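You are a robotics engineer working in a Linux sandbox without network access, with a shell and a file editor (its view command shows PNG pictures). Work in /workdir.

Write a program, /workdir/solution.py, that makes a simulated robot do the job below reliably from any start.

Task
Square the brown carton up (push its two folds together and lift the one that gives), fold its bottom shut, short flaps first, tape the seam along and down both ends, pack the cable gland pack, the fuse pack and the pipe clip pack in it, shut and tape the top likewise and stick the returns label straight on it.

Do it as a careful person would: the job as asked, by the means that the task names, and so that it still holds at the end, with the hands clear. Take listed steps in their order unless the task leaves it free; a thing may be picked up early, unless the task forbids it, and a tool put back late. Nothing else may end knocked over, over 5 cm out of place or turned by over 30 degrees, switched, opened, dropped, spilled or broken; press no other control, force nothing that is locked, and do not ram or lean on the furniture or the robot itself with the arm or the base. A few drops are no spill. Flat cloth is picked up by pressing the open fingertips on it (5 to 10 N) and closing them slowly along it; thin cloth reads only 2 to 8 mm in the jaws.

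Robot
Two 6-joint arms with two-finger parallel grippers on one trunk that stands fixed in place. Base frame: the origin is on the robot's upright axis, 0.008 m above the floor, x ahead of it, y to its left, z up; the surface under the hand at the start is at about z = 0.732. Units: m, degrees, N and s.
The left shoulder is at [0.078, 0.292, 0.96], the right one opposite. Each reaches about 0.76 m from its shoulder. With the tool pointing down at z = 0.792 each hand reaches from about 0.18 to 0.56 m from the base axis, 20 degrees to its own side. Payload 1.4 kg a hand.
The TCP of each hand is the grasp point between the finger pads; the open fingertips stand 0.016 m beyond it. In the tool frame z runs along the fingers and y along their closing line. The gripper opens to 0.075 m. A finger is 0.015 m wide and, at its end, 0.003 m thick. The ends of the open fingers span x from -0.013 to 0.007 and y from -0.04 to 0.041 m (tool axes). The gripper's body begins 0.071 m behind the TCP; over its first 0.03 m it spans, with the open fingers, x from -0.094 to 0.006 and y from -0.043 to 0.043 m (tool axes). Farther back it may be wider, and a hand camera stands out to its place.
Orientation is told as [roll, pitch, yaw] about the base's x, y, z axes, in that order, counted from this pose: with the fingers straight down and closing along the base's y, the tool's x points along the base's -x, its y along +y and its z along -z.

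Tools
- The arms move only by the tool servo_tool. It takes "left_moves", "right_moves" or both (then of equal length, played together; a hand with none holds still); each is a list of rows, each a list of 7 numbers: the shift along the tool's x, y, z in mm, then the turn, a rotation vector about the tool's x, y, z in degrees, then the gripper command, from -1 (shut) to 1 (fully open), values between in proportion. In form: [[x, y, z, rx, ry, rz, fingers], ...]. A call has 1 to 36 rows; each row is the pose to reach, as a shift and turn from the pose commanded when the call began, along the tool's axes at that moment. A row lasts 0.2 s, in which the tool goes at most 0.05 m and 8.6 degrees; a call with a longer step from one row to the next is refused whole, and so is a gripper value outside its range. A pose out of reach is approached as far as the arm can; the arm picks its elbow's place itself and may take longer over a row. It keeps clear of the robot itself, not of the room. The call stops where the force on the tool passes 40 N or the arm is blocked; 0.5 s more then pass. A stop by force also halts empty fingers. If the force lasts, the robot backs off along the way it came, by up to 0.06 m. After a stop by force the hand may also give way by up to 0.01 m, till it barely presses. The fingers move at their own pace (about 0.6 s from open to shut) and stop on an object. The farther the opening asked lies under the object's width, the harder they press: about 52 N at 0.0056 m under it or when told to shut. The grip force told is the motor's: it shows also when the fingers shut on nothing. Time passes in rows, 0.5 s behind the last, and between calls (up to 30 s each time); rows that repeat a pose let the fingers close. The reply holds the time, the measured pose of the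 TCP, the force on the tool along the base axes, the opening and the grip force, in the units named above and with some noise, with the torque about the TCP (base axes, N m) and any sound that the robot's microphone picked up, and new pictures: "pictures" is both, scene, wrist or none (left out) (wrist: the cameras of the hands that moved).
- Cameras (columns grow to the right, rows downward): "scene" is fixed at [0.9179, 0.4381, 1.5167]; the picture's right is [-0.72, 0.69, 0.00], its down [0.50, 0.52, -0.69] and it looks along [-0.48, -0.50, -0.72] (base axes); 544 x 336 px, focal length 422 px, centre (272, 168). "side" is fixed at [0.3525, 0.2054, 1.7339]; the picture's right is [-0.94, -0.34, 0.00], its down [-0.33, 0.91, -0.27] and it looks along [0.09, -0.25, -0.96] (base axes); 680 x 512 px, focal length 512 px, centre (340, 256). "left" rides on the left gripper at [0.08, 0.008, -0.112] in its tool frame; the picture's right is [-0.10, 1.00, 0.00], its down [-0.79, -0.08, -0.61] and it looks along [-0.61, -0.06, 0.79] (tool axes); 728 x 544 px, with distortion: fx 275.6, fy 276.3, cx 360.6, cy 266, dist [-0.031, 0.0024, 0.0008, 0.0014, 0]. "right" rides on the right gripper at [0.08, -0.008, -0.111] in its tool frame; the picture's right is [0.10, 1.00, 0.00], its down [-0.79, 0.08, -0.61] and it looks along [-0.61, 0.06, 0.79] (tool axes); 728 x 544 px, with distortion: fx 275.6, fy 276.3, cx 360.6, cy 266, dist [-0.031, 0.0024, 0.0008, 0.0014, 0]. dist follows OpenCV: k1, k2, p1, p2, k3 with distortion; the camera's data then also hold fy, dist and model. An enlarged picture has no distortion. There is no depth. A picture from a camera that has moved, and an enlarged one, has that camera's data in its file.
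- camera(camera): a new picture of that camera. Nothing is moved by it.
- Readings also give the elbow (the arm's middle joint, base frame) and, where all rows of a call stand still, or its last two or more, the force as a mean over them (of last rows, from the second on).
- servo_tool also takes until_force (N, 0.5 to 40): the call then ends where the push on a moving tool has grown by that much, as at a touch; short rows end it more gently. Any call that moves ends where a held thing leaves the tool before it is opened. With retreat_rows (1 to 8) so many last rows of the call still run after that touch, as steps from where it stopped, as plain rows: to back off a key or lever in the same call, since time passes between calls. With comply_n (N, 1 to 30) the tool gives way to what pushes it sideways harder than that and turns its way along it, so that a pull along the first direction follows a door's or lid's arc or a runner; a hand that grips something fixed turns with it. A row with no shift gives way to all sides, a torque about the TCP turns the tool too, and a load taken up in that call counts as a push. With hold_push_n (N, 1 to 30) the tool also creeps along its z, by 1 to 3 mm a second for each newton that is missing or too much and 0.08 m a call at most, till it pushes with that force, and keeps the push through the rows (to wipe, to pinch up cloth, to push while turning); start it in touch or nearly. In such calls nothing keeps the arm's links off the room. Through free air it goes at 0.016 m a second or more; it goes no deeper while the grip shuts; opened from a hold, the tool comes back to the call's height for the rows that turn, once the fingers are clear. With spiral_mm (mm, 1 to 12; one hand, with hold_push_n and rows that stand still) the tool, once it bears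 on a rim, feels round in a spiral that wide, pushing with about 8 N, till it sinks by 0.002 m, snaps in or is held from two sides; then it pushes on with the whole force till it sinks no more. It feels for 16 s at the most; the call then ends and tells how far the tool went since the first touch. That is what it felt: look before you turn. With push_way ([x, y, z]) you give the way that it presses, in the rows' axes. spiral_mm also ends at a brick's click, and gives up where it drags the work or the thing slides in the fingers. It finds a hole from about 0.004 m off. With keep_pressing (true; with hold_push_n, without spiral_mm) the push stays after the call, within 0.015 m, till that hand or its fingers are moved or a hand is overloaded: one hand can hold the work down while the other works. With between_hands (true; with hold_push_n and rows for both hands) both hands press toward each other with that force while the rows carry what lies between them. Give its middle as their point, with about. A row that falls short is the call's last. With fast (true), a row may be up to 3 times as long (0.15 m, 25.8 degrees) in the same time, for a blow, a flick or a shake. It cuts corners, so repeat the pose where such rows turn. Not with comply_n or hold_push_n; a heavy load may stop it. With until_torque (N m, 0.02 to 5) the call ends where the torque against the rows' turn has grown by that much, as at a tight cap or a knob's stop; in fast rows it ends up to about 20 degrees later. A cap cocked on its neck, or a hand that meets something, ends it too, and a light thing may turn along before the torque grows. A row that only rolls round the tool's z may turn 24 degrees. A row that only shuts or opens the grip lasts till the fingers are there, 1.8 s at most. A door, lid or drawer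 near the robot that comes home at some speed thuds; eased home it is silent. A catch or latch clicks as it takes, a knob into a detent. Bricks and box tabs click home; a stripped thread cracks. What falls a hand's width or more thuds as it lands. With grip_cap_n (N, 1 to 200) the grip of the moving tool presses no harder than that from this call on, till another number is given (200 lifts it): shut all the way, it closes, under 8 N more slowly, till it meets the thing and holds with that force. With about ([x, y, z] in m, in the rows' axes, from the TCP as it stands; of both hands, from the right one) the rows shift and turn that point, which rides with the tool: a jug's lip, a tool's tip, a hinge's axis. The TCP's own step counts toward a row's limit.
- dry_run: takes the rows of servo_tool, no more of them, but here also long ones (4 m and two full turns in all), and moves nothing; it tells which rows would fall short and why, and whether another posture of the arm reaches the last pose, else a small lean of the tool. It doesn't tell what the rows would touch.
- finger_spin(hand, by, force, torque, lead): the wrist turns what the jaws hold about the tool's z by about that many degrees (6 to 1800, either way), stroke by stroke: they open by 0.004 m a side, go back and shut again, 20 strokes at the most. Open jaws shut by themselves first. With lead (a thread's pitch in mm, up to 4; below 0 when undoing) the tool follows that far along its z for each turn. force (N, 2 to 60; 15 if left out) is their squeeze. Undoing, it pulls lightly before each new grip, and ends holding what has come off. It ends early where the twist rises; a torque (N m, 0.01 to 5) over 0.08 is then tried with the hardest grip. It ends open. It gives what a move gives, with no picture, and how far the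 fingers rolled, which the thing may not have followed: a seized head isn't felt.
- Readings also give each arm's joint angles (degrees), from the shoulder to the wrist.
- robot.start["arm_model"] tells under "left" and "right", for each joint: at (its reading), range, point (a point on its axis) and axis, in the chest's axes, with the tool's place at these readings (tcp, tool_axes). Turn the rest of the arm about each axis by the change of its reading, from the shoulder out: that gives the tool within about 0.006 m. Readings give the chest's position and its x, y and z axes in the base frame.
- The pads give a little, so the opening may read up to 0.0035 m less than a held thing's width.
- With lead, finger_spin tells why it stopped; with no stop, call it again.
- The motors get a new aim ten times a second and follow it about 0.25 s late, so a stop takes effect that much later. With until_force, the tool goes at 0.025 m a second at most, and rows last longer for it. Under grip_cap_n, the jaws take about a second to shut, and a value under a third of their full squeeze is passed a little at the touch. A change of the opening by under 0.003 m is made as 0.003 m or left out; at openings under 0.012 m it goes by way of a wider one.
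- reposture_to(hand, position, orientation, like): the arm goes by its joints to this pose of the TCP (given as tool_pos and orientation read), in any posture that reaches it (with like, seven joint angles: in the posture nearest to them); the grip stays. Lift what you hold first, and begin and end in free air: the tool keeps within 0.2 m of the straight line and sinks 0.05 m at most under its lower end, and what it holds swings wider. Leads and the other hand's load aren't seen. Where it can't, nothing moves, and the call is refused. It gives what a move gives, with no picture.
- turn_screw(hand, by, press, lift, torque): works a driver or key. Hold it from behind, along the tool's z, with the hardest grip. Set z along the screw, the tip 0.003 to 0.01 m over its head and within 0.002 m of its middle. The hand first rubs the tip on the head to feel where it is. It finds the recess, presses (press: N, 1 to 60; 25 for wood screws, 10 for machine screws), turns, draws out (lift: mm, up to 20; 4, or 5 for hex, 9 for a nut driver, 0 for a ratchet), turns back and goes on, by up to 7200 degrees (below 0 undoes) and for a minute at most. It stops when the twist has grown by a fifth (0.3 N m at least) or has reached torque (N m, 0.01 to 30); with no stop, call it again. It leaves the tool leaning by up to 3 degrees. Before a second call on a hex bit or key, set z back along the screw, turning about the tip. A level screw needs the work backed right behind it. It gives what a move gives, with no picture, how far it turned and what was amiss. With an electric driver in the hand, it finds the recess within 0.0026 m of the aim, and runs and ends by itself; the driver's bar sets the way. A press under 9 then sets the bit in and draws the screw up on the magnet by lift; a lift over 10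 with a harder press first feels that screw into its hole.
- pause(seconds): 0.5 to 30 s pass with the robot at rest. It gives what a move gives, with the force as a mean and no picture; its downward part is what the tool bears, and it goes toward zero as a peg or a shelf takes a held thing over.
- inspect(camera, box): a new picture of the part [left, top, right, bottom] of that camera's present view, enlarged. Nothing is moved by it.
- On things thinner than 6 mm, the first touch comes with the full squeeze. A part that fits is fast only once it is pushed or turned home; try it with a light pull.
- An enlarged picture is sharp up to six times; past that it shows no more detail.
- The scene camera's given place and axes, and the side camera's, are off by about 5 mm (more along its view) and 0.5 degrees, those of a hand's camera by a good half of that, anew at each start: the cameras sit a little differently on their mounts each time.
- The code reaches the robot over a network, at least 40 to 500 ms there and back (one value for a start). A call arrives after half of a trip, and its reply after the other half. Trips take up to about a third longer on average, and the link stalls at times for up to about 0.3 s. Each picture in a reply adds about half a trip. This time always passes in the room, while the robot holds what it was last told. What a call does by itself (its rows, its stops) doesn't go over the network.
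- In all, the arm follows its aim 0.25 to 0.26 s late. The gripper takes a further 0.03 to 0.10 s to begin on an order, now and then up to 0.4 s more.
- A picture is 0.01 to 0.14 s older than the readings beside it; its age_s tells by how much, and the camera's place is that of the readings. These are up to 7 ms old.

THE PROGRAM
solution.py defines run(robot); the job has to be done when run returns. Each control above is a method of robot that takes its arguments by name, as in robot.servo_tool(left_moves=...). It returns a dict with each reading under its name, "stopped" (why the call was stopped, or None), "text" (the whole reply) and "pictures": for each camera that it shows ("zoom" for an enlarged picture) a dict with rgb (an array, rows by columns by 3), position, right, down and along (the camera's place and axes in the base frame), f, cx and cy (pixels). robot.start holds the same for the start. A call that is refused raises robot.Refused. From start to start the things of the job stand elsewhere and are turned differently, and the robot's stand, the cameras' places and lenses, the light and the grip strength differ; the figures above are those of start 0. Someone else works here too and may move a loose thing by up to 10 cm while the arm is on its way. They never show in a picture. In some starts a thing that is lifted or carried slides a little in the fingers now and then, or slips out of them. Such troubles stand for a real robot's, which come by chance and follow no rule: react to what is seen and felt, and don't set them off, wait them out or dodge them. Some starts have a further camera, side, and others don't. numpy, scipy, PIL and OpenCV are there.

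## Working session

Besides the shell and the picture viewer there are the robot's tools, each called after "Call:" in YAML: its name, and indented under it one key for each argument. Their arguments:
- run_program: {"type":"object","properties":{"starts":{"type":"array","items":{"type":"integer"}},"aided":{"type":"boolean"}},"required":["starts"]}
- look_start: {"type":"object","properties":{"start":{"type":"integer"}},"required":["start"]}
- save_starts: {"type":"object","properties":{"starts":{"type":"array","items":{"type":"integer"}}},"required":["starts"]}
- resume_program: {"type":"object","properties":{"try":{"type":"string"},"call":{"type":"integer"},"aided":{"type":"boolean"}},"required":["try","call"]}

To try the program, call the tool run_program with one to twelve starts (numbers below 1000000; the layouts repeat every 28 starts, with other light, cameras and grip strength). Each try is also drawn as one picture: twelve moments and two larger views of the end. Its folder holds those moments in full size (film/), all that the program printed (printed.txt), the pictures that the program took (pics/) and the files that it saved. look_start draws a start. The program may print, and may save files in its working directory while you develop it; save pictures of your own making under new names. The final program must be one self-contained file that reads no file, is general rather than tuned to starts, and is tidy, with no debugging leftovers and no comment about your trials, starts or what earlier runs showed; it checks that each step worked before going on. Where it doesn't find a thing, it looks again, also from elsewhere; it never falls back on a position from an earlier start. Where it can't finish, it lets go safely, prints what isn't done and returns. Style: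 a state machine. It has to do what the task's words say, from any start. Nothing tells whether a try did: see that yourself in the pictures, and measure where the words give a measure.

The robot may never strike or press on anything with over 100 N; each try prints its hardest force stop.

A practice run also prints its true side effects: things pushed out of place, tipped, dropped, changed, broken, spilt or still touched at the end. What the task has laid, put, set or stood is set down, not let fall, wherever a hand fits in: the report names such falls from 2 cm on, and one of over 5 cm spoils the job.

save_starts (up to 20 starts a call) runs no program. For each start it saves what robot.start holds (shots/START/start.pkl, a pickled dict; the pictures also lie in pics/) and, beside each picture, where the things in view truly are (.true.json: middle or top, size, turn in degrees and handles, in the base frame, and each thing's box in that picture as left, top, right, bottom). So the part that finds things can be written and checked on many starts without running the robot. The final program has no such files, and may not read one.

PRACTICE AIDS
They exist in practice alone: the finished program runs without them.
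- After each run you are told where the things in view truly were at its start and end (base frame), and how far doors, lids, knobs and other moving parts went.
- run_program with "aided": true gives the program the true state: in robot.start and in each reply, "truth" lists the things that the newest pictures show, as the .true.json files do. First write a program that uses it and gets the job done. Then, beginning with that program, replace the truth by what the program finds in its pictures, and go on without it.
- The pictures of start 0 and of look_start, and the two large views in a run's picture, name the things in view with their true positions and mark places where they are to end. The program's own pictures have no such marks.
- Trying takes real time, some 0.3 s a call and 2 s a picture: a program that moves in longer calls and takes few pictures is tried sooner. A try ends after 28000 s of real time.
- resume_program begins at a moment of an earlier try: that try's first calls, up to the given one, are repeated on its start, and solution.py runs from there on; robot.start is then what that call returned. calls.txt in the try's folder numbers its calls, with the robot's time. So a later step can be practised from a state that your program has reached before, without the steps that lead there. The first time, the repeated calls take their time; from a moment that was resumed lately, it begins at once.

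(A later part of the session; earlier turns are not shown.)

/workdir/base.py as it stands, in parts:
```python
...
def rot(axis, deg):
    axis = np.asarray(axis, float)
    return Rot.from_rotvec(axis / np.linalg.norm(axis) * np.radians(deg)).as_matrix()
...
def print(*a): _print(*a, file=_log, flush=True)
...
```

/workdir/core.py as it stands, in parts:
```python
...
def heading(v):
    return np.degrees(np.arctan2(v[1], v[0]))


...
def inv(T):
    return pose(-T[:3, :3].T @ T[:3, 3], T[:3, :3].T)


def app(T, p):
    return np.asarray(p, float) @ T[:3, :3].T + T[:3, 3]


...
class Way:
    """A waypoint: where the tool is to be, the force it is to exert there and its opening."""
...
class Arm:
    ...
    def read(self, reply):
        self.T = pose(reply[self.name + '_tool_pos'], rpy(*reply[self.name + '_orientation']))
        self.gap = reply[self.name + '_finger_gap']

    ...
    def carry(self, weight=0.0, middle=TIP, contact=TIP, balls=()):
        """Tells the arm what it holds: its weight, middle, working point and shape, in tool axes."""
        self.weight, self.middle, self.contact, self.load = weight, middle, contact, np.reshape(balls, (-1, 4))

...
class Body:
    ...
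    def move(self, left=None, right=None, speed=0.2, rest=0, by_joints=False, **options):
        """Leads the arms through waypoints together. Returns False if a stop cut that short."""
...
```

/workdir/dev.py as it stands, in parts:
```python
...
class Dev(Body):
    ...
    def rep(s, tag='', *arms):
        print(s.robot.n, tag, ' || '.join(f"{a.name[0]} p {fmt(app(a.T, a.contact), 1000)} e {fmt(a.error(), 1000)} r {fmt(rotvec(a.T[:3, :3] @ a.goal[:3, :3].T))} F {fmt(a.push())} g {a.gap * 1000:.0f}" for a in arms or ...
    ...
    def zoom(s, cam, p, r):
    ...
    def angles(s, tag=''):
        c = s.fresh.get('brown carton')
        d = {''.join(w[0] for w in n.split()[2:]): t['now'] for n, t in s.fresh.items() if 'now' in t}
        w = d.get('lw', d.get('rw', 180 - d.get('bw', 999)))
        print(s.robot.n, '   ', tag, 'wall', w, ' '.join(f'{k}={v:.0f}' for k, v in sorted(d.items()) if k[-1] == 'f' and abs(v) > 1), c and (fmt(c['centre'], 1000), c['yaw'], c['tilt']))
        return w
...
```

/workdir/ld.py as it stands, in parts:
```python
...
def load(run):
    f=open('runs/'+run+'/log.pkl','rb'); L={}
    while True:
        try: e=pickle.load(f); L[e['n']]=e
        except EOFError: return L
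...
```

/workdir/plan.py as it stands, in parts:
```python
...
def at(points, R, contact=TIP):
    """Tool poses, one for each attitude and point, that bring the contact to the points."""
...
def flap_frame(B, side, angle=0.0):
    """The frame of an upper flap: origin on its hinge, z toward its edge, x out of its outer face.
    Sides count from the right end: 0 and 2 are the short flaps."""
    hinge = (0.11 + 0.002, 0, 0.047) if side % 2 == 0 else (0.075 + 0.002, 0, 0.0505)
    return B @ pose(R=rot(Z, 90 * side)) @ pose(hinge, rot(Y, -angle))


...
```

```bash
cd /workdir && cat plan.py dev.py s1.py s2.py
```

```text
# ---------------------------------------------------------------- choosing how to hold the tool

ATTITUDES = np.array([rot(Z, az) @ rot(Y, -lean) @ rot(Z, spin - az) @ DOWN for lean in range(0, 91, 10)
                      for az in np.linspace(0, 360, max(1, round(36 * sin(lean))), endpoint=False)
                      for spin in range(0, 360, 15)])


def at(points, R, contact=TIP):
    """Tool poses, one for each attitude and point, that bring the contact to the points."""
    points = np.reshape(points, (-1, 3))
    T = np.zeros(R.shape[:-2] + (len(points), 4, 4))
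    T[..., :3, :3] = R[..., None, :, :]
    T[..., :3, 3] = points - (R @ contact)[..., None, :]
    T[..., 3, 3] = 1
    return T


def choose(arm, options, obstacles, gap=0.0, cost=0.0):
    """Of several sequences of poses, the one that best keeps from the arm's limits and from the
    obstacles, which are given for each pose. The fingers' ends may touch things."""
    free = leeway(arm.sign, options).min(1)
    score = np.where(free > 2, -3 * np.exp(-free.clip(0) / 7) - cost, -np.inf)
    order = np.argsort(-score)[:600]
    order = order[np.isfinite(score[order])]
    if not len(order):
        raise Setback('the %s arm cannot reach' % arm.name)
    q = ik(arm.sign, options[order])[0]
    balls = np.stack([arm.balls(q[:, k], g) for k, g in enumerate(np.broadcast_to(gap, q.shape[1]))], 1)
    balls = np.delete(balls, [0, 1, 10, 11], -2)
    far = np.linalg.norm(balls[0, 0, :, :3] - app(options[order[0], 0], TIP), axis=-1)
    room = np.min([(o.distance(balls[:, k, :, :3]) - balls[:, k, :, 3]) / np.minimum(0.3 * far, 0.03)
                   for k, some in enumerate(obstacles) for o in some + TRUNK], (0, 2))
    best = np.argmax(score[order] - 3 * np.exp(-3 * room))
    print('choose', arm.name, 'free %.0f room %.2f' % (free[order[best]], room[best]), 'z', options[order[best], 0, :3, 2].round(2), 'x', options[order[best], 0, :3, 0].round(2))
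    if room[best] < -0.1:
        raise Setback('the %s arm has no room' % arm.name)
    return options[order[best]]


LENGTH, WIDTH, HEIGHT, FLAP, BOARD = 0.22, 0.15, 0.1, 0.075, 0.004


def flap_frame(B, side, angle=0.0):
    """The frame of an upper flap: origin on its hinge, z toward its edge, x out of its outer face.
    Sides count from the right end: 0 and 2 are the short flaps."""
    hinge = (0.11 + 0.002, 0, 0.047) if side % 2 == 0 else (0.075 + 0.002, 0, 0.0505)
    return B @ pose(R=rot(Z, 90 * side)) @ pose(hinge, rot(Y, -angle))


def carton_blocks(B, angles=(0, 0, 0, 0)):
    blocks = []
    for side, angle in enumerate(angles):
        span = LENGTH if side % 2 else WIDTH
        blocks.append(Block(flap_frame(B, side), (BOARD, span, 0.175), (0, 0, -0.0875)))
        blocks.append(Block(flap_frame(B, side, angle), (BOARD, span, FLAP), (0, 0, FLAP / 2)))
    return blocks
import pickle
np.set_printoptions(precision=3, suppress=True, linewidth=160)
_pk = open('log.pkl', 'wb'); _log = open('log.txt', 'w'); _print = print
def print(*a): _print(*a, file=_log, flush=True)
def fmt(v, k=1): return ','.join(f'{x * k:.0f}' for x in v)
class Counted:
    def __init__(s, r, n): s.r = r; s.n = n; s.start = r.start; s.Refused = r.Refused
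    def __getattr__(s, name):
        def call(**kw):
            s.n += 1
            return getattr(s.r, name)(**kw)
        return call
class Dev(Body):
    def __init__(s, robot):
        s.truth = {}; s.mem = {}; s.cams = {}
        super().__init__(Counted(robot, RESUME['n'] if RESUME else 0))
        if RESUME:
            st = pickle.loads(RESUME['state']); s.truth = st['truth']; s.mem = st['mem']
            for a, d in zip(s.arms, st['arms']): a.__dict__.update(d)
        s.take(robot.start)
    def take(s, o):
        s.fresh = {t['name']: t for t in o.get('truth') or []}; s.truth.update(s.fresh)
        if 'left_tool_pos' in o:
            s.o = o; super().take(o)
        if o.get('stopped'): print('STOP', s.robot.n, o['stopped'][11:].split('; the comm')[0])
        for l in o.get('text', '').split('\n'):
            if 'sound' in l.lower() or 'heard' in l.lower(): print('SOUND', s.robot.n, l)
        return o
    def play(s, rows, options):
        for arm in rows[0]:
            T = np.array([r[arm][0] for r in rows]); T = T[leeway(arm.sign, T).argmin()]
            if leeway(arm.sign, T) < 0.01: print('!! reach', s.robot.n + 1, arm.name, ik(arm.sign, T)[0].round(0))
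        r = super().play(rows, options); s.save()
        return r
    def save(s):
        pickle.dump(dict(n=s.robot.n, arms=[a.__dict__ for a in s.arms], truth=s.truth, fresh=list(s.fresh), mem=s.mem, o={k: v for k, v in s.o.items() if k not in ('pictures', 'truth')}), _pk); _pk.flush()
    def rep(s, tag='', *arms):
        print(s.robot.n, tag, ' || '.join(f"{a.name[0]} p {fmt(app(a.T, a.contact), 1000)} e {fmt(a.error(), 1000)} r {fmt(rotvec(a.T[:3, :3] @ a.goal[:3, :3].T))} F {fmt(a.push())} g {a.gap * 1000:.0f}" for a in arms or s.arms))
    def cam(s, c):
        return s.take(s.robot.camera(camera=c))['pictures'][c]
    def zoom(s, cam, p, r):
        if cam not in s.cams or cam in ('left', 'right'):
            s.cams[cam] = s.robot.start['pictures'][cam] if cam in ('scene', 'side') and cam in (s.robot.start.get('pictures') or {}) else s.cam(cam)
        c = s.cams[cam]; H, W = c['rgb'].shape[:2]
        d = np.array(p) - c['position']; zz = d @ c['along']
        u, v = c['cx'] + c['f'] * (d @ c['right']) / zz, c['cy'] + c['f'] * (d @ c['down']) / zz
        rr = r * c['f'] / zz
        try:
            return s.take(s.robot.inspect(camera=cam, box=[int(max(0, u - rr)), int(max(0, v - rr)), int(min(W, u + rr)), int(min(H, v + rr))]))['pictures']['zoom']
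        except s.robot.Refused as e: print('zoom refused', e)
    def angles(s, tag=''):
        c = s.fresh.get('brown carton')
        d = {''.join(w[0] for w in n.split()[2:]): t['now'] for n, t in s.fresh.items() if 'now' in t}
        w = d.get('lw', d.get('rw', 180 - d.get('bw', 999)))
        print(s.robot.n, '   ', tag, 'wall', w, ' '.join(f'{k}={v:.0f}' for k, v in sorted(d.items()) if k[-1] == 'f' and abs(v) > 1), c and (fmt(c['centre'], 1000), c['yaw'], c['tilt']))
        return w
def flat_frame(b):
    c = b.truth['brown carton']
    return pose(np.array(c['centre']) - [0, 0, .002], rot(Z, c['yaw']))
def gun_frame(b):
    g = b.truth['blue tape gun']; R = rot(Z, g['yaw'])
    return pose(np.array(g['centre']) + R @ [0.038, 0.003, -0.029], R)
def news(b):
    for n, t in b.fresh.items():
        if 'tape' in n: print('    ', t)
def clutter(b, gun=True):
    o = [Block(pose((0.5, 0, b.mem['z'] - 0.1)), (2, 2, 0.2))]
    for n, t in b.truth.items():
        if n.endswith(('pack', 'label', 'feeder')) or (gun and n.endswith('gun')): o.append(Block(pose(t['centre'], rot(Z, t['yaw'])), t['size']))
    return o
def square(b, top=140):
    C = flat_frame(b); cx = C[:3, 0]
    def tip(p, t, off, s):
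        R = aim([s * sin(t), 0, -cos(t)], x=[0, -1, 0])
        return C @ pose(np.array(p) - R @ [0, -s * off, 0.016], R)
    tl, tr, gl, gr = 20, 25, 0.004, 0.015; ol, orr = gl / 2 + 0.003, gr / 2 + 0.003
    b.move(Way(tip([-0.12, 0, 0.1], tl, ol, 1), gap=gl), Way(tip([0.27, 0, 0.1], tr, orr, -1), gap=gr))
    b.move(tip([-0.12, 0, 0.002], tl, ol, 1), tip([0.27, 0, 0.007], tr, orr, -1), speed=0.1); b.rep()
    for f, h in ((6, 0), (10, 0), (10, 0.02), (14, 0.025), (18, 0.03), (22, 0.03)):
        b.move(Way(tip([-0.112, 0, 0.004], tl, ol, 1), f * cx - 5 * Z), Way(tip([0.262, 0, h + 0.009], tr, orr, -1), -f * cx + (1 if h else -4) * Z), speed=0.1)
        w = b.angles((f, h)); b.rep()
        if w > 6: break
    def shape(a, f, back=False):
        ph = max(0, a - 70) * 0.6 if not back else max(0, a - 95) * 0.9
        h = np.array([0.11 + 0.04 * min(1, a / 50) - 0.06 * ph / 42, 0, 0.004])
        L = h + 0.22 * np.array([-cos(ph), 0, sin(ph)]); R = h + 0.15 * np.array([cos(a - ph), 0, sin(a - ph)])
        d = unit(R - L); F = f * C[:3, :3] @ d; k = np.interp(a, [20, 70], [0, 1])
        return (Way(tip(L - 0.004 * d, np.interp(a, [30, 70, 140], [20, 35, 48]), ol, 1), F + (0.5 if ph else -F[2] - 1) * Z),
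                Way(tip(R - 0.004 * k * d, np.interp(a, [0, 70, 140], [25, 50, 58]), orr * (1 - k), -1), -F, gap=0.015 + 0.01 * (a > 40)))
    for a, f in ((12, 14), (20, 10), (35, 7), (55, 5), (70, 5), (90, 5), (110, 5), (125, 5), (top, 5)):
        b.move(*shape(a, f), speed=0.1); b.rep(a); b.angles()
    b.zoom('scene', app(C, [0.08, 0, 0.15]), 0.3)
    for a, f in ((120, 3), (95, 1.5), (85, 0.5)):
        b.move(*shape(a, f, True), speed=0.1); b.rep(a); b.angles()
    b.move(shifted(b.left.goal, -0.04 * cx + 0.02 * Z), shifted(b.right.goal, 0.05 * cx), speed=0.05); b.angles()
    b.take(b.robot.pause(seconds=5)); b.angles()
    b.zoom('scene', app(C, [0.08, 0, 0.1]), 0.3)
def wall_way(B, s, lean, tilt=42, out=0.0, f=0.0, at=(0, 0)):
    """B: box frame (x to the right end, z = the side the hands come from). s=+1 left."""
    R = rot(X, lean) @ aim([s * sin(tilt), 0, -cos(tilt)], x=[0, -1, 0])
    return Way(B @ pose(np.array([-s * (0.114 + out), -s * at[0], at[1]]) - R @ [0, -s * 0.003, 0.016], R), s * f * B[:3, 0], 0)
def roll_plan(B0, B1):
    P = {}
    for s in (1, -1):
        best = []
        for lean in range(-70, 1, 10):
            e = [max((min(20, *(leeway(s, wall_way(B, s, lean, tilt, out=o).T) for o in (0, 0.03))), -tilt) for tilt in T) for B, T in ((B0, (30, 40, 50)), (B1, (30, 40, 50, 60, 70, 80)))]
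            best.append((round(min(e[0][0], e[1][0])), lean, -e[0][1], -e[1][1]))
        P[s] = max(best)
    return P
def roll(b, B0, B1, f=7, at=(0, 0)):
    P = roll_plan(B0, B1); print(P)
    both = lambda *L: [[wall_way(B, s, P[s][1], P[s][2] * (1 - t) + t * P[s][3], at=at, **k) for B, t, k in L] for s in (1, -1)]
    b.move(*both((shifted(B0, 0.1 * Z), 0, dict(out=0.05))), by_joints=True)
    b.move(*both((B0, 0, dict(out=0.03)), (B0, 0, {}), (B0, 0, dict(f=f))), speed=0.1); b.rep(); b.angles()
    path = []
    for t in np.linspace(0, 1, 7):
        B = blend(B0, B1, t); low = np.abs(B[2, :3]) @ [0.114, 0.079, 0.126]
        B[2, 3] = b.mem['z'] + low + 0.02; path.append((B, t, dict(f=f)))
    b.move(*both(*path), speed=0.12); b.rep(); b.angles()
    b.move(*both((B1, 1, dict(f=f)), (B1, 1, {}), (B1, 1, dict(out=0.03))), speed=0.06); b.rep(); b.angles()
def box_now(b):
    t = b.truth; P = lambda n: np.array(t['brown carton' + n]['centre'])
    if 'brown carton' in b.fresh and 'brown carton back wall' in b.fresh: c = (P('') + P(' back wall')) / 2
    else: c = (P(' left wall') + P(' right wall')) / 2
    return c, heading(P(' right wall') - P(' left wall'))
def stand_up(b, B0, B1, arm, sx):
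    def hold(B, bend, back=0.0, gap=None):
        H = B @ pose([0, 0.077, 0.0505], rot(X, -bend))
        return Way(H @ pose([0, 0, 0.055 + back], aim(-Z, x=[sx, 0, 0])), gap=gap)
    first = hold(B0, 0).T; first = turned(first, first[:3, 3], B0[:3, 0], -25)
    print([ik(arm.sign, T)[0].round() for T in (first, hold(B1, -3).T)])
    O = clutter(b) + [Block(B0, (0.25, 0.16, 0.25))]
    b.travel(b.left, pose([0.35, 0.3, 1.0], rpy(0, -30, -20)), O)
    b.travel(arm, shifted(first, 0.06 * B0[:3, 2]), O, 0.05); b.angles()
    b.go(arm, first, speed=0.1); b.rep('', arm); b.angles()
    b.go(arm, [hold(B0, 25, gap=0.02)], speed=0.1); b.rep('', arm); b.angles()
    b.grip(arm, 0, 20); b.rep('', arm); b.angles()
    arm.carry(1.0)
    for ts in ((0.15, 0.3), (0.45, 0.6), (0.75, 0.9, 1)):
        path = []
        for t in ts:
            B = blend(B0, B1, t); low = np.abs(B[2, :3]) @ [0.114, 0.079, 0.126]
            B[2, 3] = b.mem['z'] + low + 0.01; path.append(hold(B, max(-3, 25 - 80 * t)))
        b.go(arm, path, speed=0.1); b.rep('', arm); b.angles()
    arm.carry()
    b.go(arm, hold(B1, -3), speed=0.06); b.rep('', arm); b.angles()
    b.go(arm, [hold(B1, -3, gap=0.04)], rest=3)
    b.go(arm, [hold(B1, -3, 0.06)]); b.rep('', arm); b.angles()
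def short_way(B, s, a, tilt, f, lean=5, r=0.055, out=0.0, gap=0.04):
    u = np.array([s * sin(a), 0, cos(a)]); n = np.array([s * cos(a), 0, -sin(a)])
    p = np.array([-s * 0.11, 0, 0.047]) + r * u - (0.004 + out) * n
    R = rot(X, lean) @ aim([s * sin(tilt), 0, -cos(tilt)], x=[-s, 0, 0])
    return Way(B @ pose(p - R @ TIP, R), f * B[:3, :3] @ n, gap)
def shorts(b, B):
    O = clutter(b) + [Block(B, (0.25, 0.16, 0.25))]
    for arm in (b.right, b.left): b.travel(arm, short_way(B, arm.sign, 0, 45, 0, out=0.035).T, O, 0.04)
    for a, t, f in ((0, 45, 0), (20, 45, 2), (45, 45, 4), (70, 42, 4), (90, 40, 4), (110, 35, 4), (135, 25, 4), (150, 20, 4), (120, 30, 1), (90, 40, 0), (60, 45, 0), (30, 45, 0)):
        b.move(*(short_way(B, s, a, t, f) for s in (1, -1)), speed=0.1); b.rep(a); b.angles()
        if a == 135: b.zoom('scene', B[:3, 3] + 0.05 * Z, 0.2)
```

```bash
cd /workdir && cat s3.py s4.py e9.py mk.py fake.py last.sh show.sh
```

```text
def stand2(b, B0, B1, arm):
    def hold(B, bend, psi, back=0.0):
        return flap_frame(B, 1, -bend) @ pose([0, 0, 0.058], rot(X, psi)) @ pose([0, 0, back], aim(-Z, x=-Y))
    def lifted(B, up):
        B = B.copy(); B[2, 3] = b.mem['z'] + np.abs(B[2, :3]) @ [0.114, 0.079, 0.126] + up; return B
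    tipped = lambda a: turned(B1, app(B1, [0, -0.079, -0.126]), B1[:3, 0], a)
    opts = []
    for psi in range(-40, 41, 10):
        first = hold(B0, 0, psi); first = turned(first, first[:3, 3], B0[:3, 0], -20)
        last = hold(tipped(22), 0, psi)
        opts.append([shifted(first, 0.06 * B0[:3, 2]), first] + [hold(lifted(blend(B0, B1, t), 0.012), 0, psi) for t in (0.25, 0.4, 0.55, 0.72)] + [last, pose(hold(B1, 0, psi)[:3, 3], last[:3, :3])])
    O = clutter(b)
    P = choose(arm, np.array(opts), [O] * 8, 0.05)
    O = O + [Block(B0, (0.25, 0.16, 0.25))]
    b.travel(b.left, pose([0.35, 0.3, 1.0], rpy(0, -30, -20)), O)
    b.travel(arm, P[0], O, 0.05); b.angles()
    b.go(arm, [P[1], Way(shifted(P[1], 0.015 * Z), gap=0.018)], speed=0.1); b.rep('', arm); b.angles()
    b.grip(arm, 0, 20); b.rep('', arm); b.angles()
    arm.carry(1.0)
    b.go(arm, list(P[2:6]), speed=0.12); b.rep('', arm); b.angles()
    arm.carry()
    b.go(arm, P[6], speed=0.06); b.rep('', arm); b.angles()
    b.go(arm, [Way(blend(P[6], P[7], t), gap=0.008 + 0.02 * t) for t in (0.25, 0.5, 0.75, 1)], speed=0.05); b.rep('', arm); b.angles()
    b.go(arm, [Way(P[7], gap=0.06), P[7] @ pose([0, 0, -0.07])], speed=0.1); b.rep('', arm); b.angles()


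def fold_pair(b, B, sides, angles, gaps, others, r=0.057, shift=0.0, force=9):
    plans = {}; extra = [[] for _ in angles]
    def scene(a):
        A = list(others)
        for s in sides: A[s] = min(a, 135)
        return clutter(b) + carton_blocks(B, A)
    for arm, side in list(zip(b.arms, sides))[::-1]:
        pts = [app(flap_frame(B, side, a), [0.003, shift[arm is b.right], r]) for a in angles]
        O = [scene(a) + e for a, e in zip(angles, extra)]
        want = unit(-Z - 0.5 * flap_frame(B, side)[:3, 0])
        out = flap_frame(B, side)[:3, 0]; facing = ATTITUDES[:, :, 1] @ out
        R = ATTITUDES[np.abs(facing) > 0.7]; facing = R[:, :, 1] @ out
        options = at(pts, R); options[..., :3, 3] -= (np.sign(facing)[:, None] * R[:, :, 1])[:, None] * np.array(gaps)[:, None] / 2
        P = choose(arm, options, O, gaps, 2 * (1 - R[:, :, 2] @ want) + 3 * (R[:, :, 0] @ out) ** 2)
        extra = [[Balls(arm.balls(ik(arm.sign, T)[0], g))] for T, g in zip(P, gaps)]
        plans[arm] = [Way(T, -min(force, a / 5) * flap_frame(B, side, a)[:3, 0], g) for T, a, g in zip(P, angles, gaps)]
    return plans, scene(angles[0])
def straddle(B, roll, pitch, gap, d, up):
    H = flap_frame(B, 1, roll)
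    R = aim(cos(pitch) * B[:3, 0] - sin(pitch) * H[:3, 2], x=-H[:3, 2])
    inner = app(B, [-0.078, 0.075 - d, 0.051 + up])
    return pose(inner + gap / 2 * H[:3, 0] - R @ [0.01, 0, 0.016], R)
def others(arm, P, gaps):
    return [[Balls(arm.balls(ik(arm.sign, T)[0], g) * [1, 1, 1, 1.3])] for T, g in zip(P, np.broadcast_to(gaps, len(P)))]
def cover(B, a, pitch, yaw=0, x=-0.06, r=0.05):
    gap = min(0.075, 2 * (0.075 - r * sin(a)))
    R = rot(Z, yaw) @ aim(cos(pitch) * B[:3, 0] - sin(pitch) * Z, x=-B[:3, 0] - Z)
    return Way(pose(app(B, [x, 0, 0.0525 + r * cos(a)]) - R @ [0.011, 0, 0.016], R), gap=gap)
def longs(b, B, rest=75):
    L, R = b.arms; C = clutter(b); by = B[:3, 1]
    scene = lambda s, a1=0, a2=0: C + carton_blocks(B, (s, a1, s, a2))
    steps = [(15, 0.065, 0.022, 0.10), (15, 0.065, 0.022, 0.03), (15, 0.065, 0.02, 0), (35, 0.035, 0.011, 0), (60, 0.01, 0.007, 0.002)]
    gaps = [s[1] for s in steps]
    loose = lambda O: O[:len(C) + 3] + O[len(C) + 4:]
    S = choose(L, np.array([[straddle(B, r, p, g, d, u) for r, g, d, u in steps] for p in range(10, 56, 5)]), [scene(rest), scene(rest), scene(92), loose(scene(92)), loose(scene(92, 0, 30))], gaps)
    pts = [app(B, [0.065, -0.02, 0.049 + u]) for u in (0.09, 0.035, 0, 0, 0)]
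    lean = 1 + ATTITUDES[:, 2, 2]
    P = choose(R, at(pts, ATTITUDES), [o + e for o, e in zip([scene(rest), scene(rest), scene(92), scene(92, 30), scene(92, 55)], others(L, S, gaps))], 0, 2 * lean)
    A = (0, 0, 15, 30, 45, 60, 75, 90)
    pts = [app(flap_frame(B, 3, a), [0.003 if i else 0.03, -0.005, 0.06]) for i, a in enumerate(A)]
    Q = choose(R, at(pts, ATTITUDES), [scene(90, 58, a) + others(L, S[-1:], 0)[0] for a in A], 0, 2 * (1 - ATTITUDES[:, :, 2] @ unit(by - Z)))
    b.travel(R, P[0], scene(rest), 0); b.travel(L, S[0], scene(rest), gaps[0])
    for k in range(1, 5):
        assert b.move(Way(S[k], -2 * Z * (k > 1), gaps[k]), Way(P[k], -2 * Z * (k > 1)), speed=0.08); b.angles()
    b.grip(L, 0, 25); b.rep(); b.angles()
    b.move(Way(S[4], -6 * Z), P[0], speed=0.1); b.angles()
    b.travel(R, Q[0], scene(90, 58), 0)
    b.go(R, Q[1], speed=0.06); b.settle(R, blocked=[by])
    f, a, H0 = 3.0, 0, flap_frame(B, 3)
    for i in range(18):
        want = min(90, a + 13); H = flap_frame(B, 3, want); F = -f * flap_frame(B, 3, max(0, want - 10))[:3, 0]
        assert b.move(Way(S[4], -6 * Z - 0.7 * (F @ by) * by), Way(at(app(H, [0.003, -0.005, 0.06]), Q[1][:3, :3])[0], F), speed=0.08)
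        p = app(inv(H0), app(R.T, TIP)); a = np.degrees(np.arctan2(0.003 - p[0], p[2] - 0.003))
        f = np.clip(f + np.clip((want - a) * 0.2, -2, 1.5), 3, 12); b.rep('%.0f %.1f' % (a, f)); b.angles()
        if a > 84: break
    else: raise Setback()
    b.zoom('scene', B[:3, 3] + 0.05 * Z, 0.2)
    H = flap_frame(B, 1, 40); back = turned(S[4], H[:3, 3], H[:3, 1], 22)
    b.move([Way(back, gap=0.008), Way(shifted(back, 0.010 * H[:3, 0] + 0.008 * Z), gap=0.05)], Way(Q[-1], -13 * Z), speed=0.06, rest=2); b.angles()
    b.move(L.goal @ pose([0, 0, -0.07]), speed=0.1); b.angles()
    g = 0.05
    def press(a, up=0):
        T = cover(B, 90, 45).T
        return shifted(T, app(flap_frame(B, 1, a), [0.003, 0.06, 0.052]) - app(flap_frame(B, 1, 90), [0.003, 0.06, 0.052]) + up * Z)
    b.travel(L, press(15, 0.04), scene(90, 35, 90), g)
    for a in (15, 35, 50, 70, 90):
        b.go(L, Way(press(a), -np.interp(a, [35, 70], [0, 5]) * flap_frame(B, 1, a)[:3, 0]), speed=0.08); b.rep(a); b.angles()
    b.move(Way(press(90), -13 * Z), Q[-1], speed=0.05); b.go(R, shifted(Q[-1], 0.06 * Z - 0.03 * by)); b.rep(); b.angles()
    b.zoom('scene', B[:3, 3] + 0.05 * Z, 0.2)
def run(robot):
    b = Dev(robot); L, R = b.arms
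    c, yaw = box_now(b); B = pose(c, rot(Z, yaw)); print(c, yaw)
    b.move(*(shifted(arm.goal, 0.06 * Z - arm.sign * 0.05 * B[:3, 0]) for arm in b.arms))
    longs(b, B)
    for f in (10, 8, 6, 13):
        b.go(L, Way(L.goal, -f * Z)); b.take(b.robot.pause(seconds=10)); b.rep(f, L); b.angles()
import sys,pickle
files=[a for a in sys.argv[1:] if a.endswith('.py')]; rest=[a for a in sys.argv[1:] if not a.endswith('.py')]
res='RESUME=None\n'
if rest:
    n=int(rest[1]); f=open('runs/'+rest[0]+'/log.pkl','rb'); L=[]
    while True:
        try: L.append(pickle.load(f))
        except EOFError: break
    e=[x for x in L if x['n']<=n][-1]; print('state of call',e['n'])
    res='RESUME=%r\n'%({'n':n,'state':pickle.dumps(e)},)
open('solution.py','w').write(res+''.join(open(f).read() for f in ['core.py','dev.py']+files))
"""Runs solution.py against an ideal robot without contacts, to catch planning errors offline: fake.py try call"""
import sys,pickle,runpy,numpy as np,os
f=open('runs/'+sys.argv[1]+'/log.pkl','rb'); e=None
while True:
    try: x=pickle.load(f)
    except EOFError: break
    if x['n']<=int(sys.argv[2]): e=x
G=runpy.run_path('solution.py')
class R:
    Refused=RuntimeError
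    start=dict(e['o'],truth=[e['truth'][n] for n in e['fresh']],stopped=None)
    def __getattr__(s,n): return lambda **k: dict(stopped=None)
D=G['Dev']; D.zoom=D.cam=lambda *a,**k:None; D.rep=lambda *a:None; D.angles=lambda *a:90
old=D.play
def play(s,rows,o):
    r=old(s,rows,o)
    for a in rows[0]: a.T=a.goal; a.gap=a.order
    return r
D.play=play
try: G['run'](R())
finally: print(open('log.txt').read())
#!/bin/bash
ls -dt /workdir/runs/* | head -1
#!/bin/bash
rm -f v/m.png
# show.sh cols width pattern
d=$(/workdir/last.sh); python3 /workdir/mont.py /workdir/v/m.png $1 $2 $(ls $d/pics/*.png | grep -v '/000_' | grep -E "${3:-.}")
```

```bash
cd /workdir && ls runs | tail -5 && cat runs/041_start22/log.txt | cut -c1-220 | tail -50; ls runs/041_start22; cat ld.py
```

```text
037_start22
038_start22
039_start22
040_start22
041_start22
[ 0.395 -0.085  0.869] -70.43223141871051
choose left free 20 room 0.10 z [ 0.39 -0.89 -0.25] x [ 0.15  0.33 -0.93]
choose right free 19 room 0.56 z [ 0.34  0.   -0.94] x [-0.91 -0.26 -0.33]
choose right free 40 room 1.45 z [ 0.75  0.17 -0.64] x [-0.66  0.08 -0.75]
61      wall 87.4 bbf=-1 fbf=-1 lbf=84 rbf=80 ('322,-108,869', -70.0, 90)
62      wall 87.4 bbf=-1 fbf=-1 lbf=94 rbf=99 ('322,-108,869', -70.0, 90)
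63      wall 87.5 bbf=7 fbf=-1 lbf=100 rbf=100 ('322,-108,869', -71.0, 90)
STOP 64 row 6 (left hand): the held thing left the tool
STOP 65 row 1 (left hand): the held thing left the tool
66      wall 87.4 bbf=46 fbf=-1 lbf=92 rbf=99 ('323,-116,869', -69.0, 90)
67  l p 429,7,932 e 0,1,1 r -0,0,0 F 0,-0,-2 g 3 || r p 397,-154,914 e -1,-1,-4 r -1,0,-0 F 0,0,-3 g 0
67      wall 87.4 bbf=55 fbf=-1 lbf=91 rbf=99 ('323,-116,869', -69.0, 90)
68      wall 87.4 bbf=55 fbf=-1 lbf=91 rbf=89 ('323,-116,869', -69.0, 90)
72 12 3.2 l p 430,8,930 e 2,2,-1 r -0,0,1 F -3,0,-5 g 3 || r p 330,-104,978 e -2,-1,-1 r -0,-0,-0 F 5,2,-2 g 0
72      wall 87.4 bbf=56 btf=2 fbf=10 lbf=91 rbf=89 ('328,-116,869', -68.0, 90)
73 22 3.8 l p 435,12,930 e 6,6,-1 r -0,0,2 F -6,1,-5 g 3 || r p 337,-104,970 e -5,-5,-5 r -1,1,-0 F 4,2,-1 g 0
73      wall 87.4 bbf=56 btf=6 fbf=10 lbf=91 rbf=89 ('338,-116,870', -66.0, 90)
74 32 4.4 l p 437,15,930 e 8,8,-1 r -0,0,4 F -7,1,-4 g 3 || r p 342,-105,959 e -10,-9,-11 r -3,2,0 F 6,3,-2 g 0
74      wall 87.4 bbf=56 btf=7 fbf=10 lbf=91 rbf=89 ('344,-116,871', -64.0, 90)
75 45 4.4 l p 438,17,930 e 9,10,-1 r -0,0,4 F -8,1,-5 g 3 || r p 343,-108,945 e -16,-15,-19 r -4,4,0 F 7,3,-2 g 0
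75      wall 87.4 bbf=56 btf=8 fbf=8 lbf=92 rbf=89 ('347,-116,872', -63.0, 91)
76 81 3.0 l p 440,19,929 e 11,13,-2 r -0,0,5 F -7,0,-5 g 4 || r p 344,-108,926 e -24,-18,-27 r -6,6,1 F 8,4,-5 g 0
76      wall 87.4 bbf=56 btf=9 fbf=4 lbf=92 rbf=89 ('351,-115,871', -63.0, 90)
77 95 3.0 l p 451,33,929 e 22,26,-2 r 0,0,8 F -6,-3,-5 g 3 || r p 364,-100,919 e -14,-13,-4 r -3,2,0 F 11,5,-13 g 0
77      wall 87.4 bbf=56 btf=12 fbf=2 ftf=-10 lbf=92 rbf=89 ('372,-106,868', -58.0, 90)
80      wall 87.4 bbf=32 fbf=1 lbf=87 rbf=88 ('374,-121,869', -53.0, 90)
81      wall 87.4 bbf=32 fbf=1 lbf=87 rbf=88 ('374,-121,869', -53.0, 90)
83 15 l p 420,-27,975 e 3,-5,-3 r 0,-1,-0 F -1,1,2 g 50 || r p 317,-130,849 e -61,-43,-73 r -12,16,2 F 0,0,-1 g 0
83      wall 87.4 bbf=36 fbf=1 lbf=87 rbf=88 ('373,-123,869', -53.0, 90)
84 35 l p 414,-26,974 e 13,2,3 r 0,-3,1 F -2,-0,1 g 50 || r p 316,-130,849 e -61,-43,-73 r -12,16,2 F 0,0,-1 g 0
84      wall 87.5 bbf=37 fbf=1 lbf=87 rbf=88 ('373,-123,869', -51.0, 90)
85 50 l p 402,-30,965 e 10,1,3 r 0,-2,1 F -3,-1,-1 g 51 || r p 316,-130,849 e -62,-44,-74 r -12,16,2 F 0,0,-1 g 0
85      wall 88.1 bbf=50 fbf=3 ftf=1 lbf=85 rbf=88 ('372,-123,869', -50.0, 90)
86 70 l p 394,-36,950 e 12,-1,4 r 0,-3,1 F -4,1,-2 g 51 || r p 315,-130,849 e -62,-44,-74 r -12,16,2 F 0,0,-1 g 0
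86      wall 88.1 bbf=67 fbf=3 ftf=1 lbf=87 rbf=89 ('372,-123,869', -50.0, 90)
87 90 l p 391,-38,936 e 13,-2,7 r -0,-3,0 F -2,0,-5 g 50 || r p 315,-130,849 e -62,-44,-74 r -12,16,2 F 0,0,-1 g 0
87      wall 88.1 bbf=82 fbf=3 ftf=1 lbf=89 rbf=89 ('372,-123,869', -50.0, 90)
89  l p 393,-28,925 e 15,8,-5 r 2,-4,2 F -3,0,-10 g 50 || r p 350,-99,983 e 0,-2,0 r 0,-0,-0 F -4,-1,4 g 0
89      wall 88.2 bbf=90 btf=4 fbf=1 ftf=1 lbf=90 rbf=90 ('384,-116,869', -46.0, 90)
92 10 l p 393,-29,926 e 15,7,-4 r 2,-3,2 F -3,0,-7 g 50
92      wall 88.2 bbf=90 btf=2 fbf=1 ftf=2 lbf=90 rbf=90 ('383,-117,869', -46.0, 90)
94 8 l p 392,-31,926 e 14,6,-3 r 2,-3,1 F -3,1,-5 g 50
94      wall 88.2 bbf=90 btf=2 fbf=1 ftf=3 lbf=90 rbf=90 ('382,-117,869', -46.0, 90)
96 6 l p 393,-31,927 e 15,5,-2 r 2,-4,2 F -3,1,-3 g 51
96      wall 88.2 bbf=90 btf=1 fbf=1 ftf=3 lbf=90 rbf=90 ('382,-118,869', -46.0, 90)
98 13 l p 391,-30,925 e 13,6,-5 r 2,-3,1 F -3,1,-10 g 50
98      wall 88.2 bbf=90 btf=1 fbf=1 ftf=3 lbf=90 rbf=90 ('382,-118,869', -46.0, 90)
calls.txt
film
film.png
log.pkl
log.txt
pics
printed.txt
solution.py
import pickle,sys
exec(open('core.py').read()); exec(open('plan.py').read())
np.set_printoptions(precision=3, suppress=True, linewidth=160)
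def load(run):
    f=open('runs/'+run+'/log.pkl','rb'); L={}
    while True:
        try: e=pickle.load(f); L[e['n']]=e
        except EOFError: return L
def arms(e):
    A=[Arm(n,e['o']) for n in ('left','right')]
    for a,d in zip(A,e['arms']): a.__dict__.update(d)
    return A
```

View /workdir/start0/pics/000_scene.png

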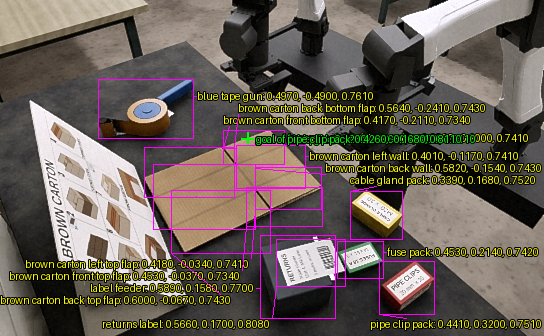

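```bash
cd /workdir && python3 - <<'E'
s=open('s4.py').read()
a=s.index("    f, a, H0 = 3.0"); b=s.index("    b.zoom('scene', B[:3, 3] + 0.05 * Z, 0.2)\n    H = flap")
s=s[:a]+'''    L.carry(contact=app(inv(S[4]), app(B, [-0.005, 0.06, 0.06])))
    for a, r, f in ((3, .06, 4), (8, .06, 7), (15, .061, 9), (25, .062, 10), (35, .063, 10), (50, .062, 9), (65, .06, 8), (80, .06, 8), (90, .06, 9)):
        H = flap_frame(B, 3, a); F = -f * H[:3, 0]
        assert b.move(Way(S[4], -3 * Z - (F @ by) * by), Way(at(app(H, [0.003, -0.005, r]), Q[1][:3, :3])[0], F), speed=0.06)
        b.rep(a); b.angles()
        assert b.fresh['brown carton front bottom flap']['now'] > a - 22
    L.carry()
'''+s[b:]
open('s4.py','w').write(s)
E
python3 mk.py plan.py s1.py s2.py s3.py s4.py e9.py 038_start22 57
```

```text
state of call 57
```

Call:
resume_program:
  try: "038_start22"
  call: 57
  aided: true

```text
start 22: the program ran to its end; ended at 339 s after 42 calls; force stops 0; side effects: pk carton back bottom is still touched; pk carton front bottom is still touched; picture: runs/042_start22/film.png
truly, at the start (base frame, m): brown carton middle [0.388, 0.018, 0.744], turned -83.0 degrees; cable gland pack middle [0.334, 0.222, 0.762], turned -67.0 degrees; brown carton inside top [0.344, 0.013, 0.821], turned -83.0 degrees; fuse pack middle [0.437, 0.199, 0.752], turned -172.0 degrees; pipe clip pack middle [0.287, 0.366, 0.761], turned -46.0 degrees; returns label middle [0.553, 0.252, 0.817], turned -97.0 degrees; brown carton front bottom flap middle [0.3, 0.008, 0.744], turned to 0.0 degrees (shut 90.0, open 0.0); brown carton left bottom flap middle [0.299, 0.043, 0.751], turned to 0.0 degrees (shut 90.0, open 0.0); brown carton back bottom flap middle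 [0.318, -0.141, 0.753], turned to 0.0 degrees (shut 90.0, open 0.0); brown carton right bottom flap middle [0.326, -0.176, 0.747], turned to -0.0 degrees (shut 90.0, open 0.0); brown carton left wall middle [0.384, 0.053, 0.751], turned to 2.0 degrees (shut 90.0, open 0.0); brown carton back wall middle [0.406, -0.13, 0.753], turned to 178.0 degrees (shut 90.0, open 0.0); brown carton right wall middle [0.411, -0.166, 0.747], turned to 2.0 degrees (shut 90.0, open 0.0); brown carton front top flap middle [0.476, 0.029, 0.744], turned to 0.0 degrees (shut 90.0, open 0.0); brown carton left top flap middle [0.468, 0.064, 0.751], turned to 0.0 degrees (shut 90.0, open 0.0); brown carton back top flap middle [0.494, -0.12, 0.753], turned to 0.0 degrees (shut 90.0, open 0.0)
truly, at the end (base frame, m): brown carton middle [0.317, -0.119, 0.869], turned -70.0 degrees; cable gland pack middle [0.334, 0.222, 0.762], turned -67.0 degrees; brown carton inside top [0.389, -0.092, 0.913], turned -70.0 degrees; fuse pack middle [0.437, 0.199, 0.752], turned -172.0 degrees; pipe clip pack middle [0.287, 0.366, 0.761], turned -46.0 degrees; returns label middle [0.553, 0.252, 0.817], turned -97.0 degrees; brown carton left bottom flap middle [0.363, -0.027, 0.916], turned to 89.6 degrees (shut 90.0, open 0.0); brown carton front bottom flap middle [0.352, -0.106, 0.922], turned to 86.3 degrees (shut 90.0, open 0.0); brown carton back bottom flap middle [0.428, -0.085, 0.928], turned to 76.4 degrees (shut 90.0, open 0.0); brown carton left wall middle [0.351, 0.01, 0.869], turned to 87.4 degrees (shut 90.0, open 0.0); brown carton back wall middle [0.463, -0.072, 0.869], turned to 92.6 degrees (shut 90.0, open 0.0); brown carton right bottom flap middle [0.417, -0.164, 0.916], turned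 to 89.3 degrees (shut 90.0, open 0.0); brown carton left top flap middle [0.351, 0.01, 0.784], turned to -0.0 degrees (shut 90.0, open 0.0); brown carton right wall middle [0.429, -0.2, 0.869], turned to 87.4 degrees (shut 90.0, open 0.0); brown carton back top flap middle [0.464, -0.072, 0.78], turned to -1.0 degrees (shut 90.0, open 0.0); brown carton front top flap middle [0.318, -0.118, 0.78], turned to 3.0 degrees (shut 90.0, open 0.0)
truly, parts that move: brown carton front bottom flap turns from 90 (shut) to 0 (open) degrees: 0 at the start, -1.4 to 90.3 on the way, 86.3 at the end; brown carton left bottom flap turns from 90 (shut) to 0 (open) degrees: 0 at the start, 0 to 99.9 on the way, 89.6 at the end; brown carton back bottom flap turns from 90 (shut) to 0 (open) degrees: 0 at the start, -1.4 to 77.3 on the way, 76.4 at the end; brown carton right bottom flap turns from 90 (shut) to 0 (open) degrees: -0 at the start, -0 to 97.7 on the way, 89.3 at the end; brown carton left wall turns from 90 (shut) to 0 (open) degrees: 2 at the start, 2 to 87.5 on the way, 87.4 at the end; brown carton back wall turns from 90 (shut) to 0 (open) degrees: 178 at the start, 92.5 to 178 on the way, 92.6 at the end; brown carton right wall turns from 90 (shut) to 0 (open) degrees: 2 at the start, 2 to 87.5 on the way, 87.4 at the end; brown carton front top flap turns from 90 (shut) to 0 (open) degrees: 0 at the start, 0 to 3.7 on the way, 3 at the end
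```

```bash
cd /workdir && tail -n +14 $(./last.sh)/log.txt | cut -c1-200
```

```text
71 8 l p 448,-63,930 e -3,-2,1 r -1,1,-1 F -5,-4,-4 g 3 || r p 334,-101,989 e 8,4,10 r 2,-2,-1 F 5,2,-1 g 0
71      wall 87.4 bbf=55 fbf=16 lbf=91 rbf=89 ('324,-117,869', -68.0, 90)
72 15 l p 444,-66,930 e -7,-5,1 r -1,1,-2 F -5,-5,-4 g 3 || r p 344,-97,990 e 11,5,11 r 2,-3,-1 F 6,2,-2 g 0
72      wall 87.4 bbf=55 fbf=27 ftf=2 lbf=91 rbf=89 ('320,-118,869', -69.0, 90)
73 25 l p 441,-68,930 e -10,-8,1 r -1,1,-2 F -6,-3,-4 g 3 || r p 352,-95,983 e 8,4,6 r 2,-2,-1 F 6,2,-3 g 0
73      wall 87.4 bbf=55 btf=-1 fbf=37 ftf=3 lbf=91 rbf=89 ('317,-119,869', -70.0, 90)
74 35 l p 441,-68,930 e -10,-8,1 r -1,1,-2 F -6,-3,-3 g 3 || r p 358,-92,976 e 5,3,3 r 1,-1,-1 F 7,2,-6 g 0
74      wall 87.4 bbf=55 btf=-1 fbf=46 ftf=3 lbf=91 rbf=89 ('317,-119,869', -70.0, 90)
75 50 l p 442,-68,930 e -9,-7,1 r -1,1,-2 F -3,-3,-4 g 3 || r p 366,-88,963 e 2,3,1 r 1,-0,-0 F 6,2,-8 g 0
75      wall 87.4 bbf=55 btf=-2 fbf=60 ftf=3 lbf=91 rbf=89 ('316,-119,869', -70.0, 90)
76 65 l p 442,-67,930 e -8,-6,1 r -1,1,-2 F -1,-2,-4 g 3 || r p 372,-86,944 e 1,3,-3 r 1,-0,-0 F 3,1,-8 g 0
76      wall 87.4 bbf=55 btf=-2 fbf=78 ftf=4 lbf=91 rbf=89 ('316,-119,869', -70.0, 90)
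77 80 l p 444,-66,930 e -6,-5,1 r -1,1,-1 F 1,-1,-4 g 3 || r p 375,-87,931 e -2,-0,-2 r 0,0,0 F 2,1,-9 g 0
77      wall 87.5 bbf=55 btf=-2 fbf=90 ftf=4 lbf=91 rbf=90 ('316,-119,869', -70.0, 90)
78 90 l p 446,-64,930 e -5,-3,1 r -1,1,-1 F 2,-1,-4 g 3 || r p 380,-82,929 e 3,5,6 r 1,-1,0 F 3,1,-13 g 0
78      wall 87.5 bbf=55 btf=-2 fbf=90 ftf=4 lbf=91 rbf=90 ('316,-119,869', -70.0, 90)
81      wall 87.4 bbf=31 fbf=90 ftf=3 lbf=90 rbf=90 ('317,-119,869', -70.0, 90)
82      wall 87.4 bbf=31 fbf=90 ftf=3 lbf=90 rbf=90 ('317,-119,869', -70.0, 90)
84 15 l p 416,-23,975 e -1,-1,-2 r 0,0,0 F 0,-0,0 g 50 || r p 382,-81,927 e 4,5,5 r 1,-1,0 F 2,1,-16 g 0
84      wall 87.4 bbf=31 fbf=90 ftf=3 lbf=90 rbf=90 ('317,-119,869', -70.0, 90)
85 35 l p 402,-28,969 e 0,0,-2 r 0,0,0 F 0,0,0 g 50 || r p 382,-81,927 e 4,5,5 r 1,-1,0 F 2,1,-16 g 0
85      wall 87.4 bbf=31 fbf=90 ftf=3 lbf=90 rbf=90 ('317,-119,869', -70.0, 90)
86 50 l p 394,-30,963 e 2,2,1 r 0,0,0 F -0,-2,-3 g 51 || r p 382,-81,927 e 4,5,5 r 1,-1,0 F 2,1,-16 g 0
86      wall 87.4 bbf=37 btf=-2 fbf=90 ftf=4 lbf=90 rbf=90 ('316,-119,869', -70.0, 90)
87 70 l p 387,-32,954 e 5,3,7 r -0,-2,-0 F -1,-3,-7 g 51 || r p 382,-81,927 e 4,5,5 r 1,-1,0 F 2,1,-16 g 0
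87      wall 87.4 bbf=50 btf=-2 fbf=90 ftf=4 lbf=90 rbf=90 ('316,-119,869', -70.0, 90)
88 90 l p 396,-34,945 e 18,2,16 r -1,-4,1 F -0,-3,-9 g 50 || r p 382,-81,927 e 4,5,5 r 1,-1,0 F 2,1,-16 g 0
88      wall 87.4 bbf=52 btf=-2 fbf=90 ftf=4 lbf=90 rbf=90 ('316,-119,869', -70.0, 90)
90  l p 391,-33,931 e 13,3,2 r 1,-3,1 F -2,0,-12 g 50 || r p 350,-100,984 e 1,-3,1 r 0,-0,-0 F -4,-2,5 g 0
90      wall 87.4 bbf=77 fbf=87 ftf=3 lbf=90 rbf=89 ('317,-119,869', -70.0, 90)
93 10 l p 391,-33,932 e 13,3,2 r 1,-3,1 F -2,0,-9 g 51
93      wall 87.4 bbf=77 fbf=87 ftf=3 lbf=90 rbf=89 ('317,-119,869', -70.0, 90)
95 8 l p 392,-34,933 e 14,2,4 r 0,-4,1 F -2,-0,-7 g 51
95      wall 87.4 bbf=76 fbf=87 ftf=3 lbf=90 rbf=89 ('317,-119,869', -70.0, 90)
97 6 l p 393,-35,935 e 15,1,6 r 0,-4,1 F -2,-1,-6 g 51
97      wall 87.4 bbf=74 fbf=85 ftf=3 lbf=90 rbf=89 ('317,-119,869', -70.0, 90)
99 13 l p 391,-34,931 e 13,3,2 r 1,-3,1 F -2,-0,-13 g 50
99      wall 87.4 bbf=76 fbf=86 ftf=3 lbf=90 rbf=89 ('317,-119,869', -70.0, 90)
```

```bash
cd /workdir
grep -n -A12 "^def grip\|^def gun_at\|^def look_from\|^def gun_servo" base.py | head -70; python3 - <<'E'
exec(open('ld.py').read())
import json,glob
L=load('042_start22'); e=L[max(L)]
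print({n:t for n,t in e['truth'].items() if 'gun' in n or 'tape' in n})
for s in range(28):
    g=None
    for f in glob.glob(f'shots/{s}/pics/*.true.json'):
        d=json.load(open(f)); d=d if isinstance(d,list) else d.get('things',d)
        for t in d:
            if 'gun' in t['name']: g=t
    if g:
        c=np.array(g['centre']); h=c+rot(Z,g['yaw'])@[-0.047,-0.017,0]
        print(s,c,g['yaw'],'rel %.0f r %.2f'%(g['yaw']-heading(h-[0.06,-0.3,0]),np.hypot(*(h-[0.06,-0.3,0])[:2])),end=' | ')
E
```

```text
158:def grip(tau, gx, flip=False, z=0.029):
159-    t = np.radians(tau); return pose([gx, -0.02, z], aim([np.sin(t), 0, -np.cos(t)], y=[0, -1 if flip else 1, 0]))
160:def gun_at(p, t, pitch):
161-    a = np.radians(45 - pitch); x = -(np.cos(a) * t + np.sin(a) * Z); z = np.cross(Z, t)
162-    R = np.column_stack([x, np.cross(z, x), z]); return pose(p - R @ [0.103, -0.061, 0.029], R)
163-def gun_frame(b):
164-    g = b.truth['blue tape gun']; R = rot(Z, g['yaw'])
165-    return pose(np.array(g['centre']) + R @ [0.038, 0.003, -0.029], R)
166-def jpath(side, A, B, n=10):
167-    a, b = ik(side, A)[0], ik(side, B)[0]
168-    return [chain(side, a + (b - a) * (i + 1) / n)[0] for i in range(n)]
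169-def loaded(side, T, loads):
170-    q, _ = ik(side, T)
171-    T0, P, A = chain(side, q)
172-    tau = sum(np.cross(A, np.asarray(p) - P) @ np.asarray(F, float) for p, F in loads)
--
177:def look_from(side, c, p, up=Z):
178-    s = 1 if side == 'left' else -1
179-    a = unit(np.array(p) - c); r = unit(np.cross(a, up)); d = np.cross(a, r)
180-    at = unit([-0.61, -0.06 * s, 0.79]); rt = unit([-0.1 * s, 1, 0]); dt = np.cross(at, rt); rt = np.cross(dt, at)
181-    R = np.column_stack([r, d, a]) @ np.column_stack([rt, dt, at]).T
182-    return pose(np.array(c) - R @ [0.08, 0.008 * s, -0.112], R)
183-def news(b):
184-    for n, t in b.fresh.items():
185-        if 'tape' in n: print('    ', t)
186:def gun_servo(b, G, H, F=(0, 0, 0), n=2, v=0.05, **kw):
187-    F = np.asarray(F, float); off = b.mem.setdefault('off', np.zeros(6))
188-    for i in range(n):
189-        q = ik('right', gun_cmd(G, H, F))[0] + off
190-        b.move(right=chain('right', q)[0], v=v, **kw); kw = {}
191-        M = b.T['right'] @ inv(H); e = app(M, ROLLER) - app(G, ROLLER)
192-        G2 = pose(unit(F) * (unit(F) @ e)) @ G if F.any() else G
193-        off += 0.8 * (ik('right', G2 @ H)[0] - ik('right', b.T['right'])[0])
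194-    print('roller err', (e * 1000).round(0), rotvec(M[:3, :3] @ G[:3, :3].T).round(0), 'off', off.round(1), 'F', b.o['right_ft_force'])
{}
0 [ 0.497 -0.49   0.761] 8.0 rel 37 r 0.45 | 24 [ 0.47  -0.522  0.777] -20.0 rel 12 r 0.42 | 
```

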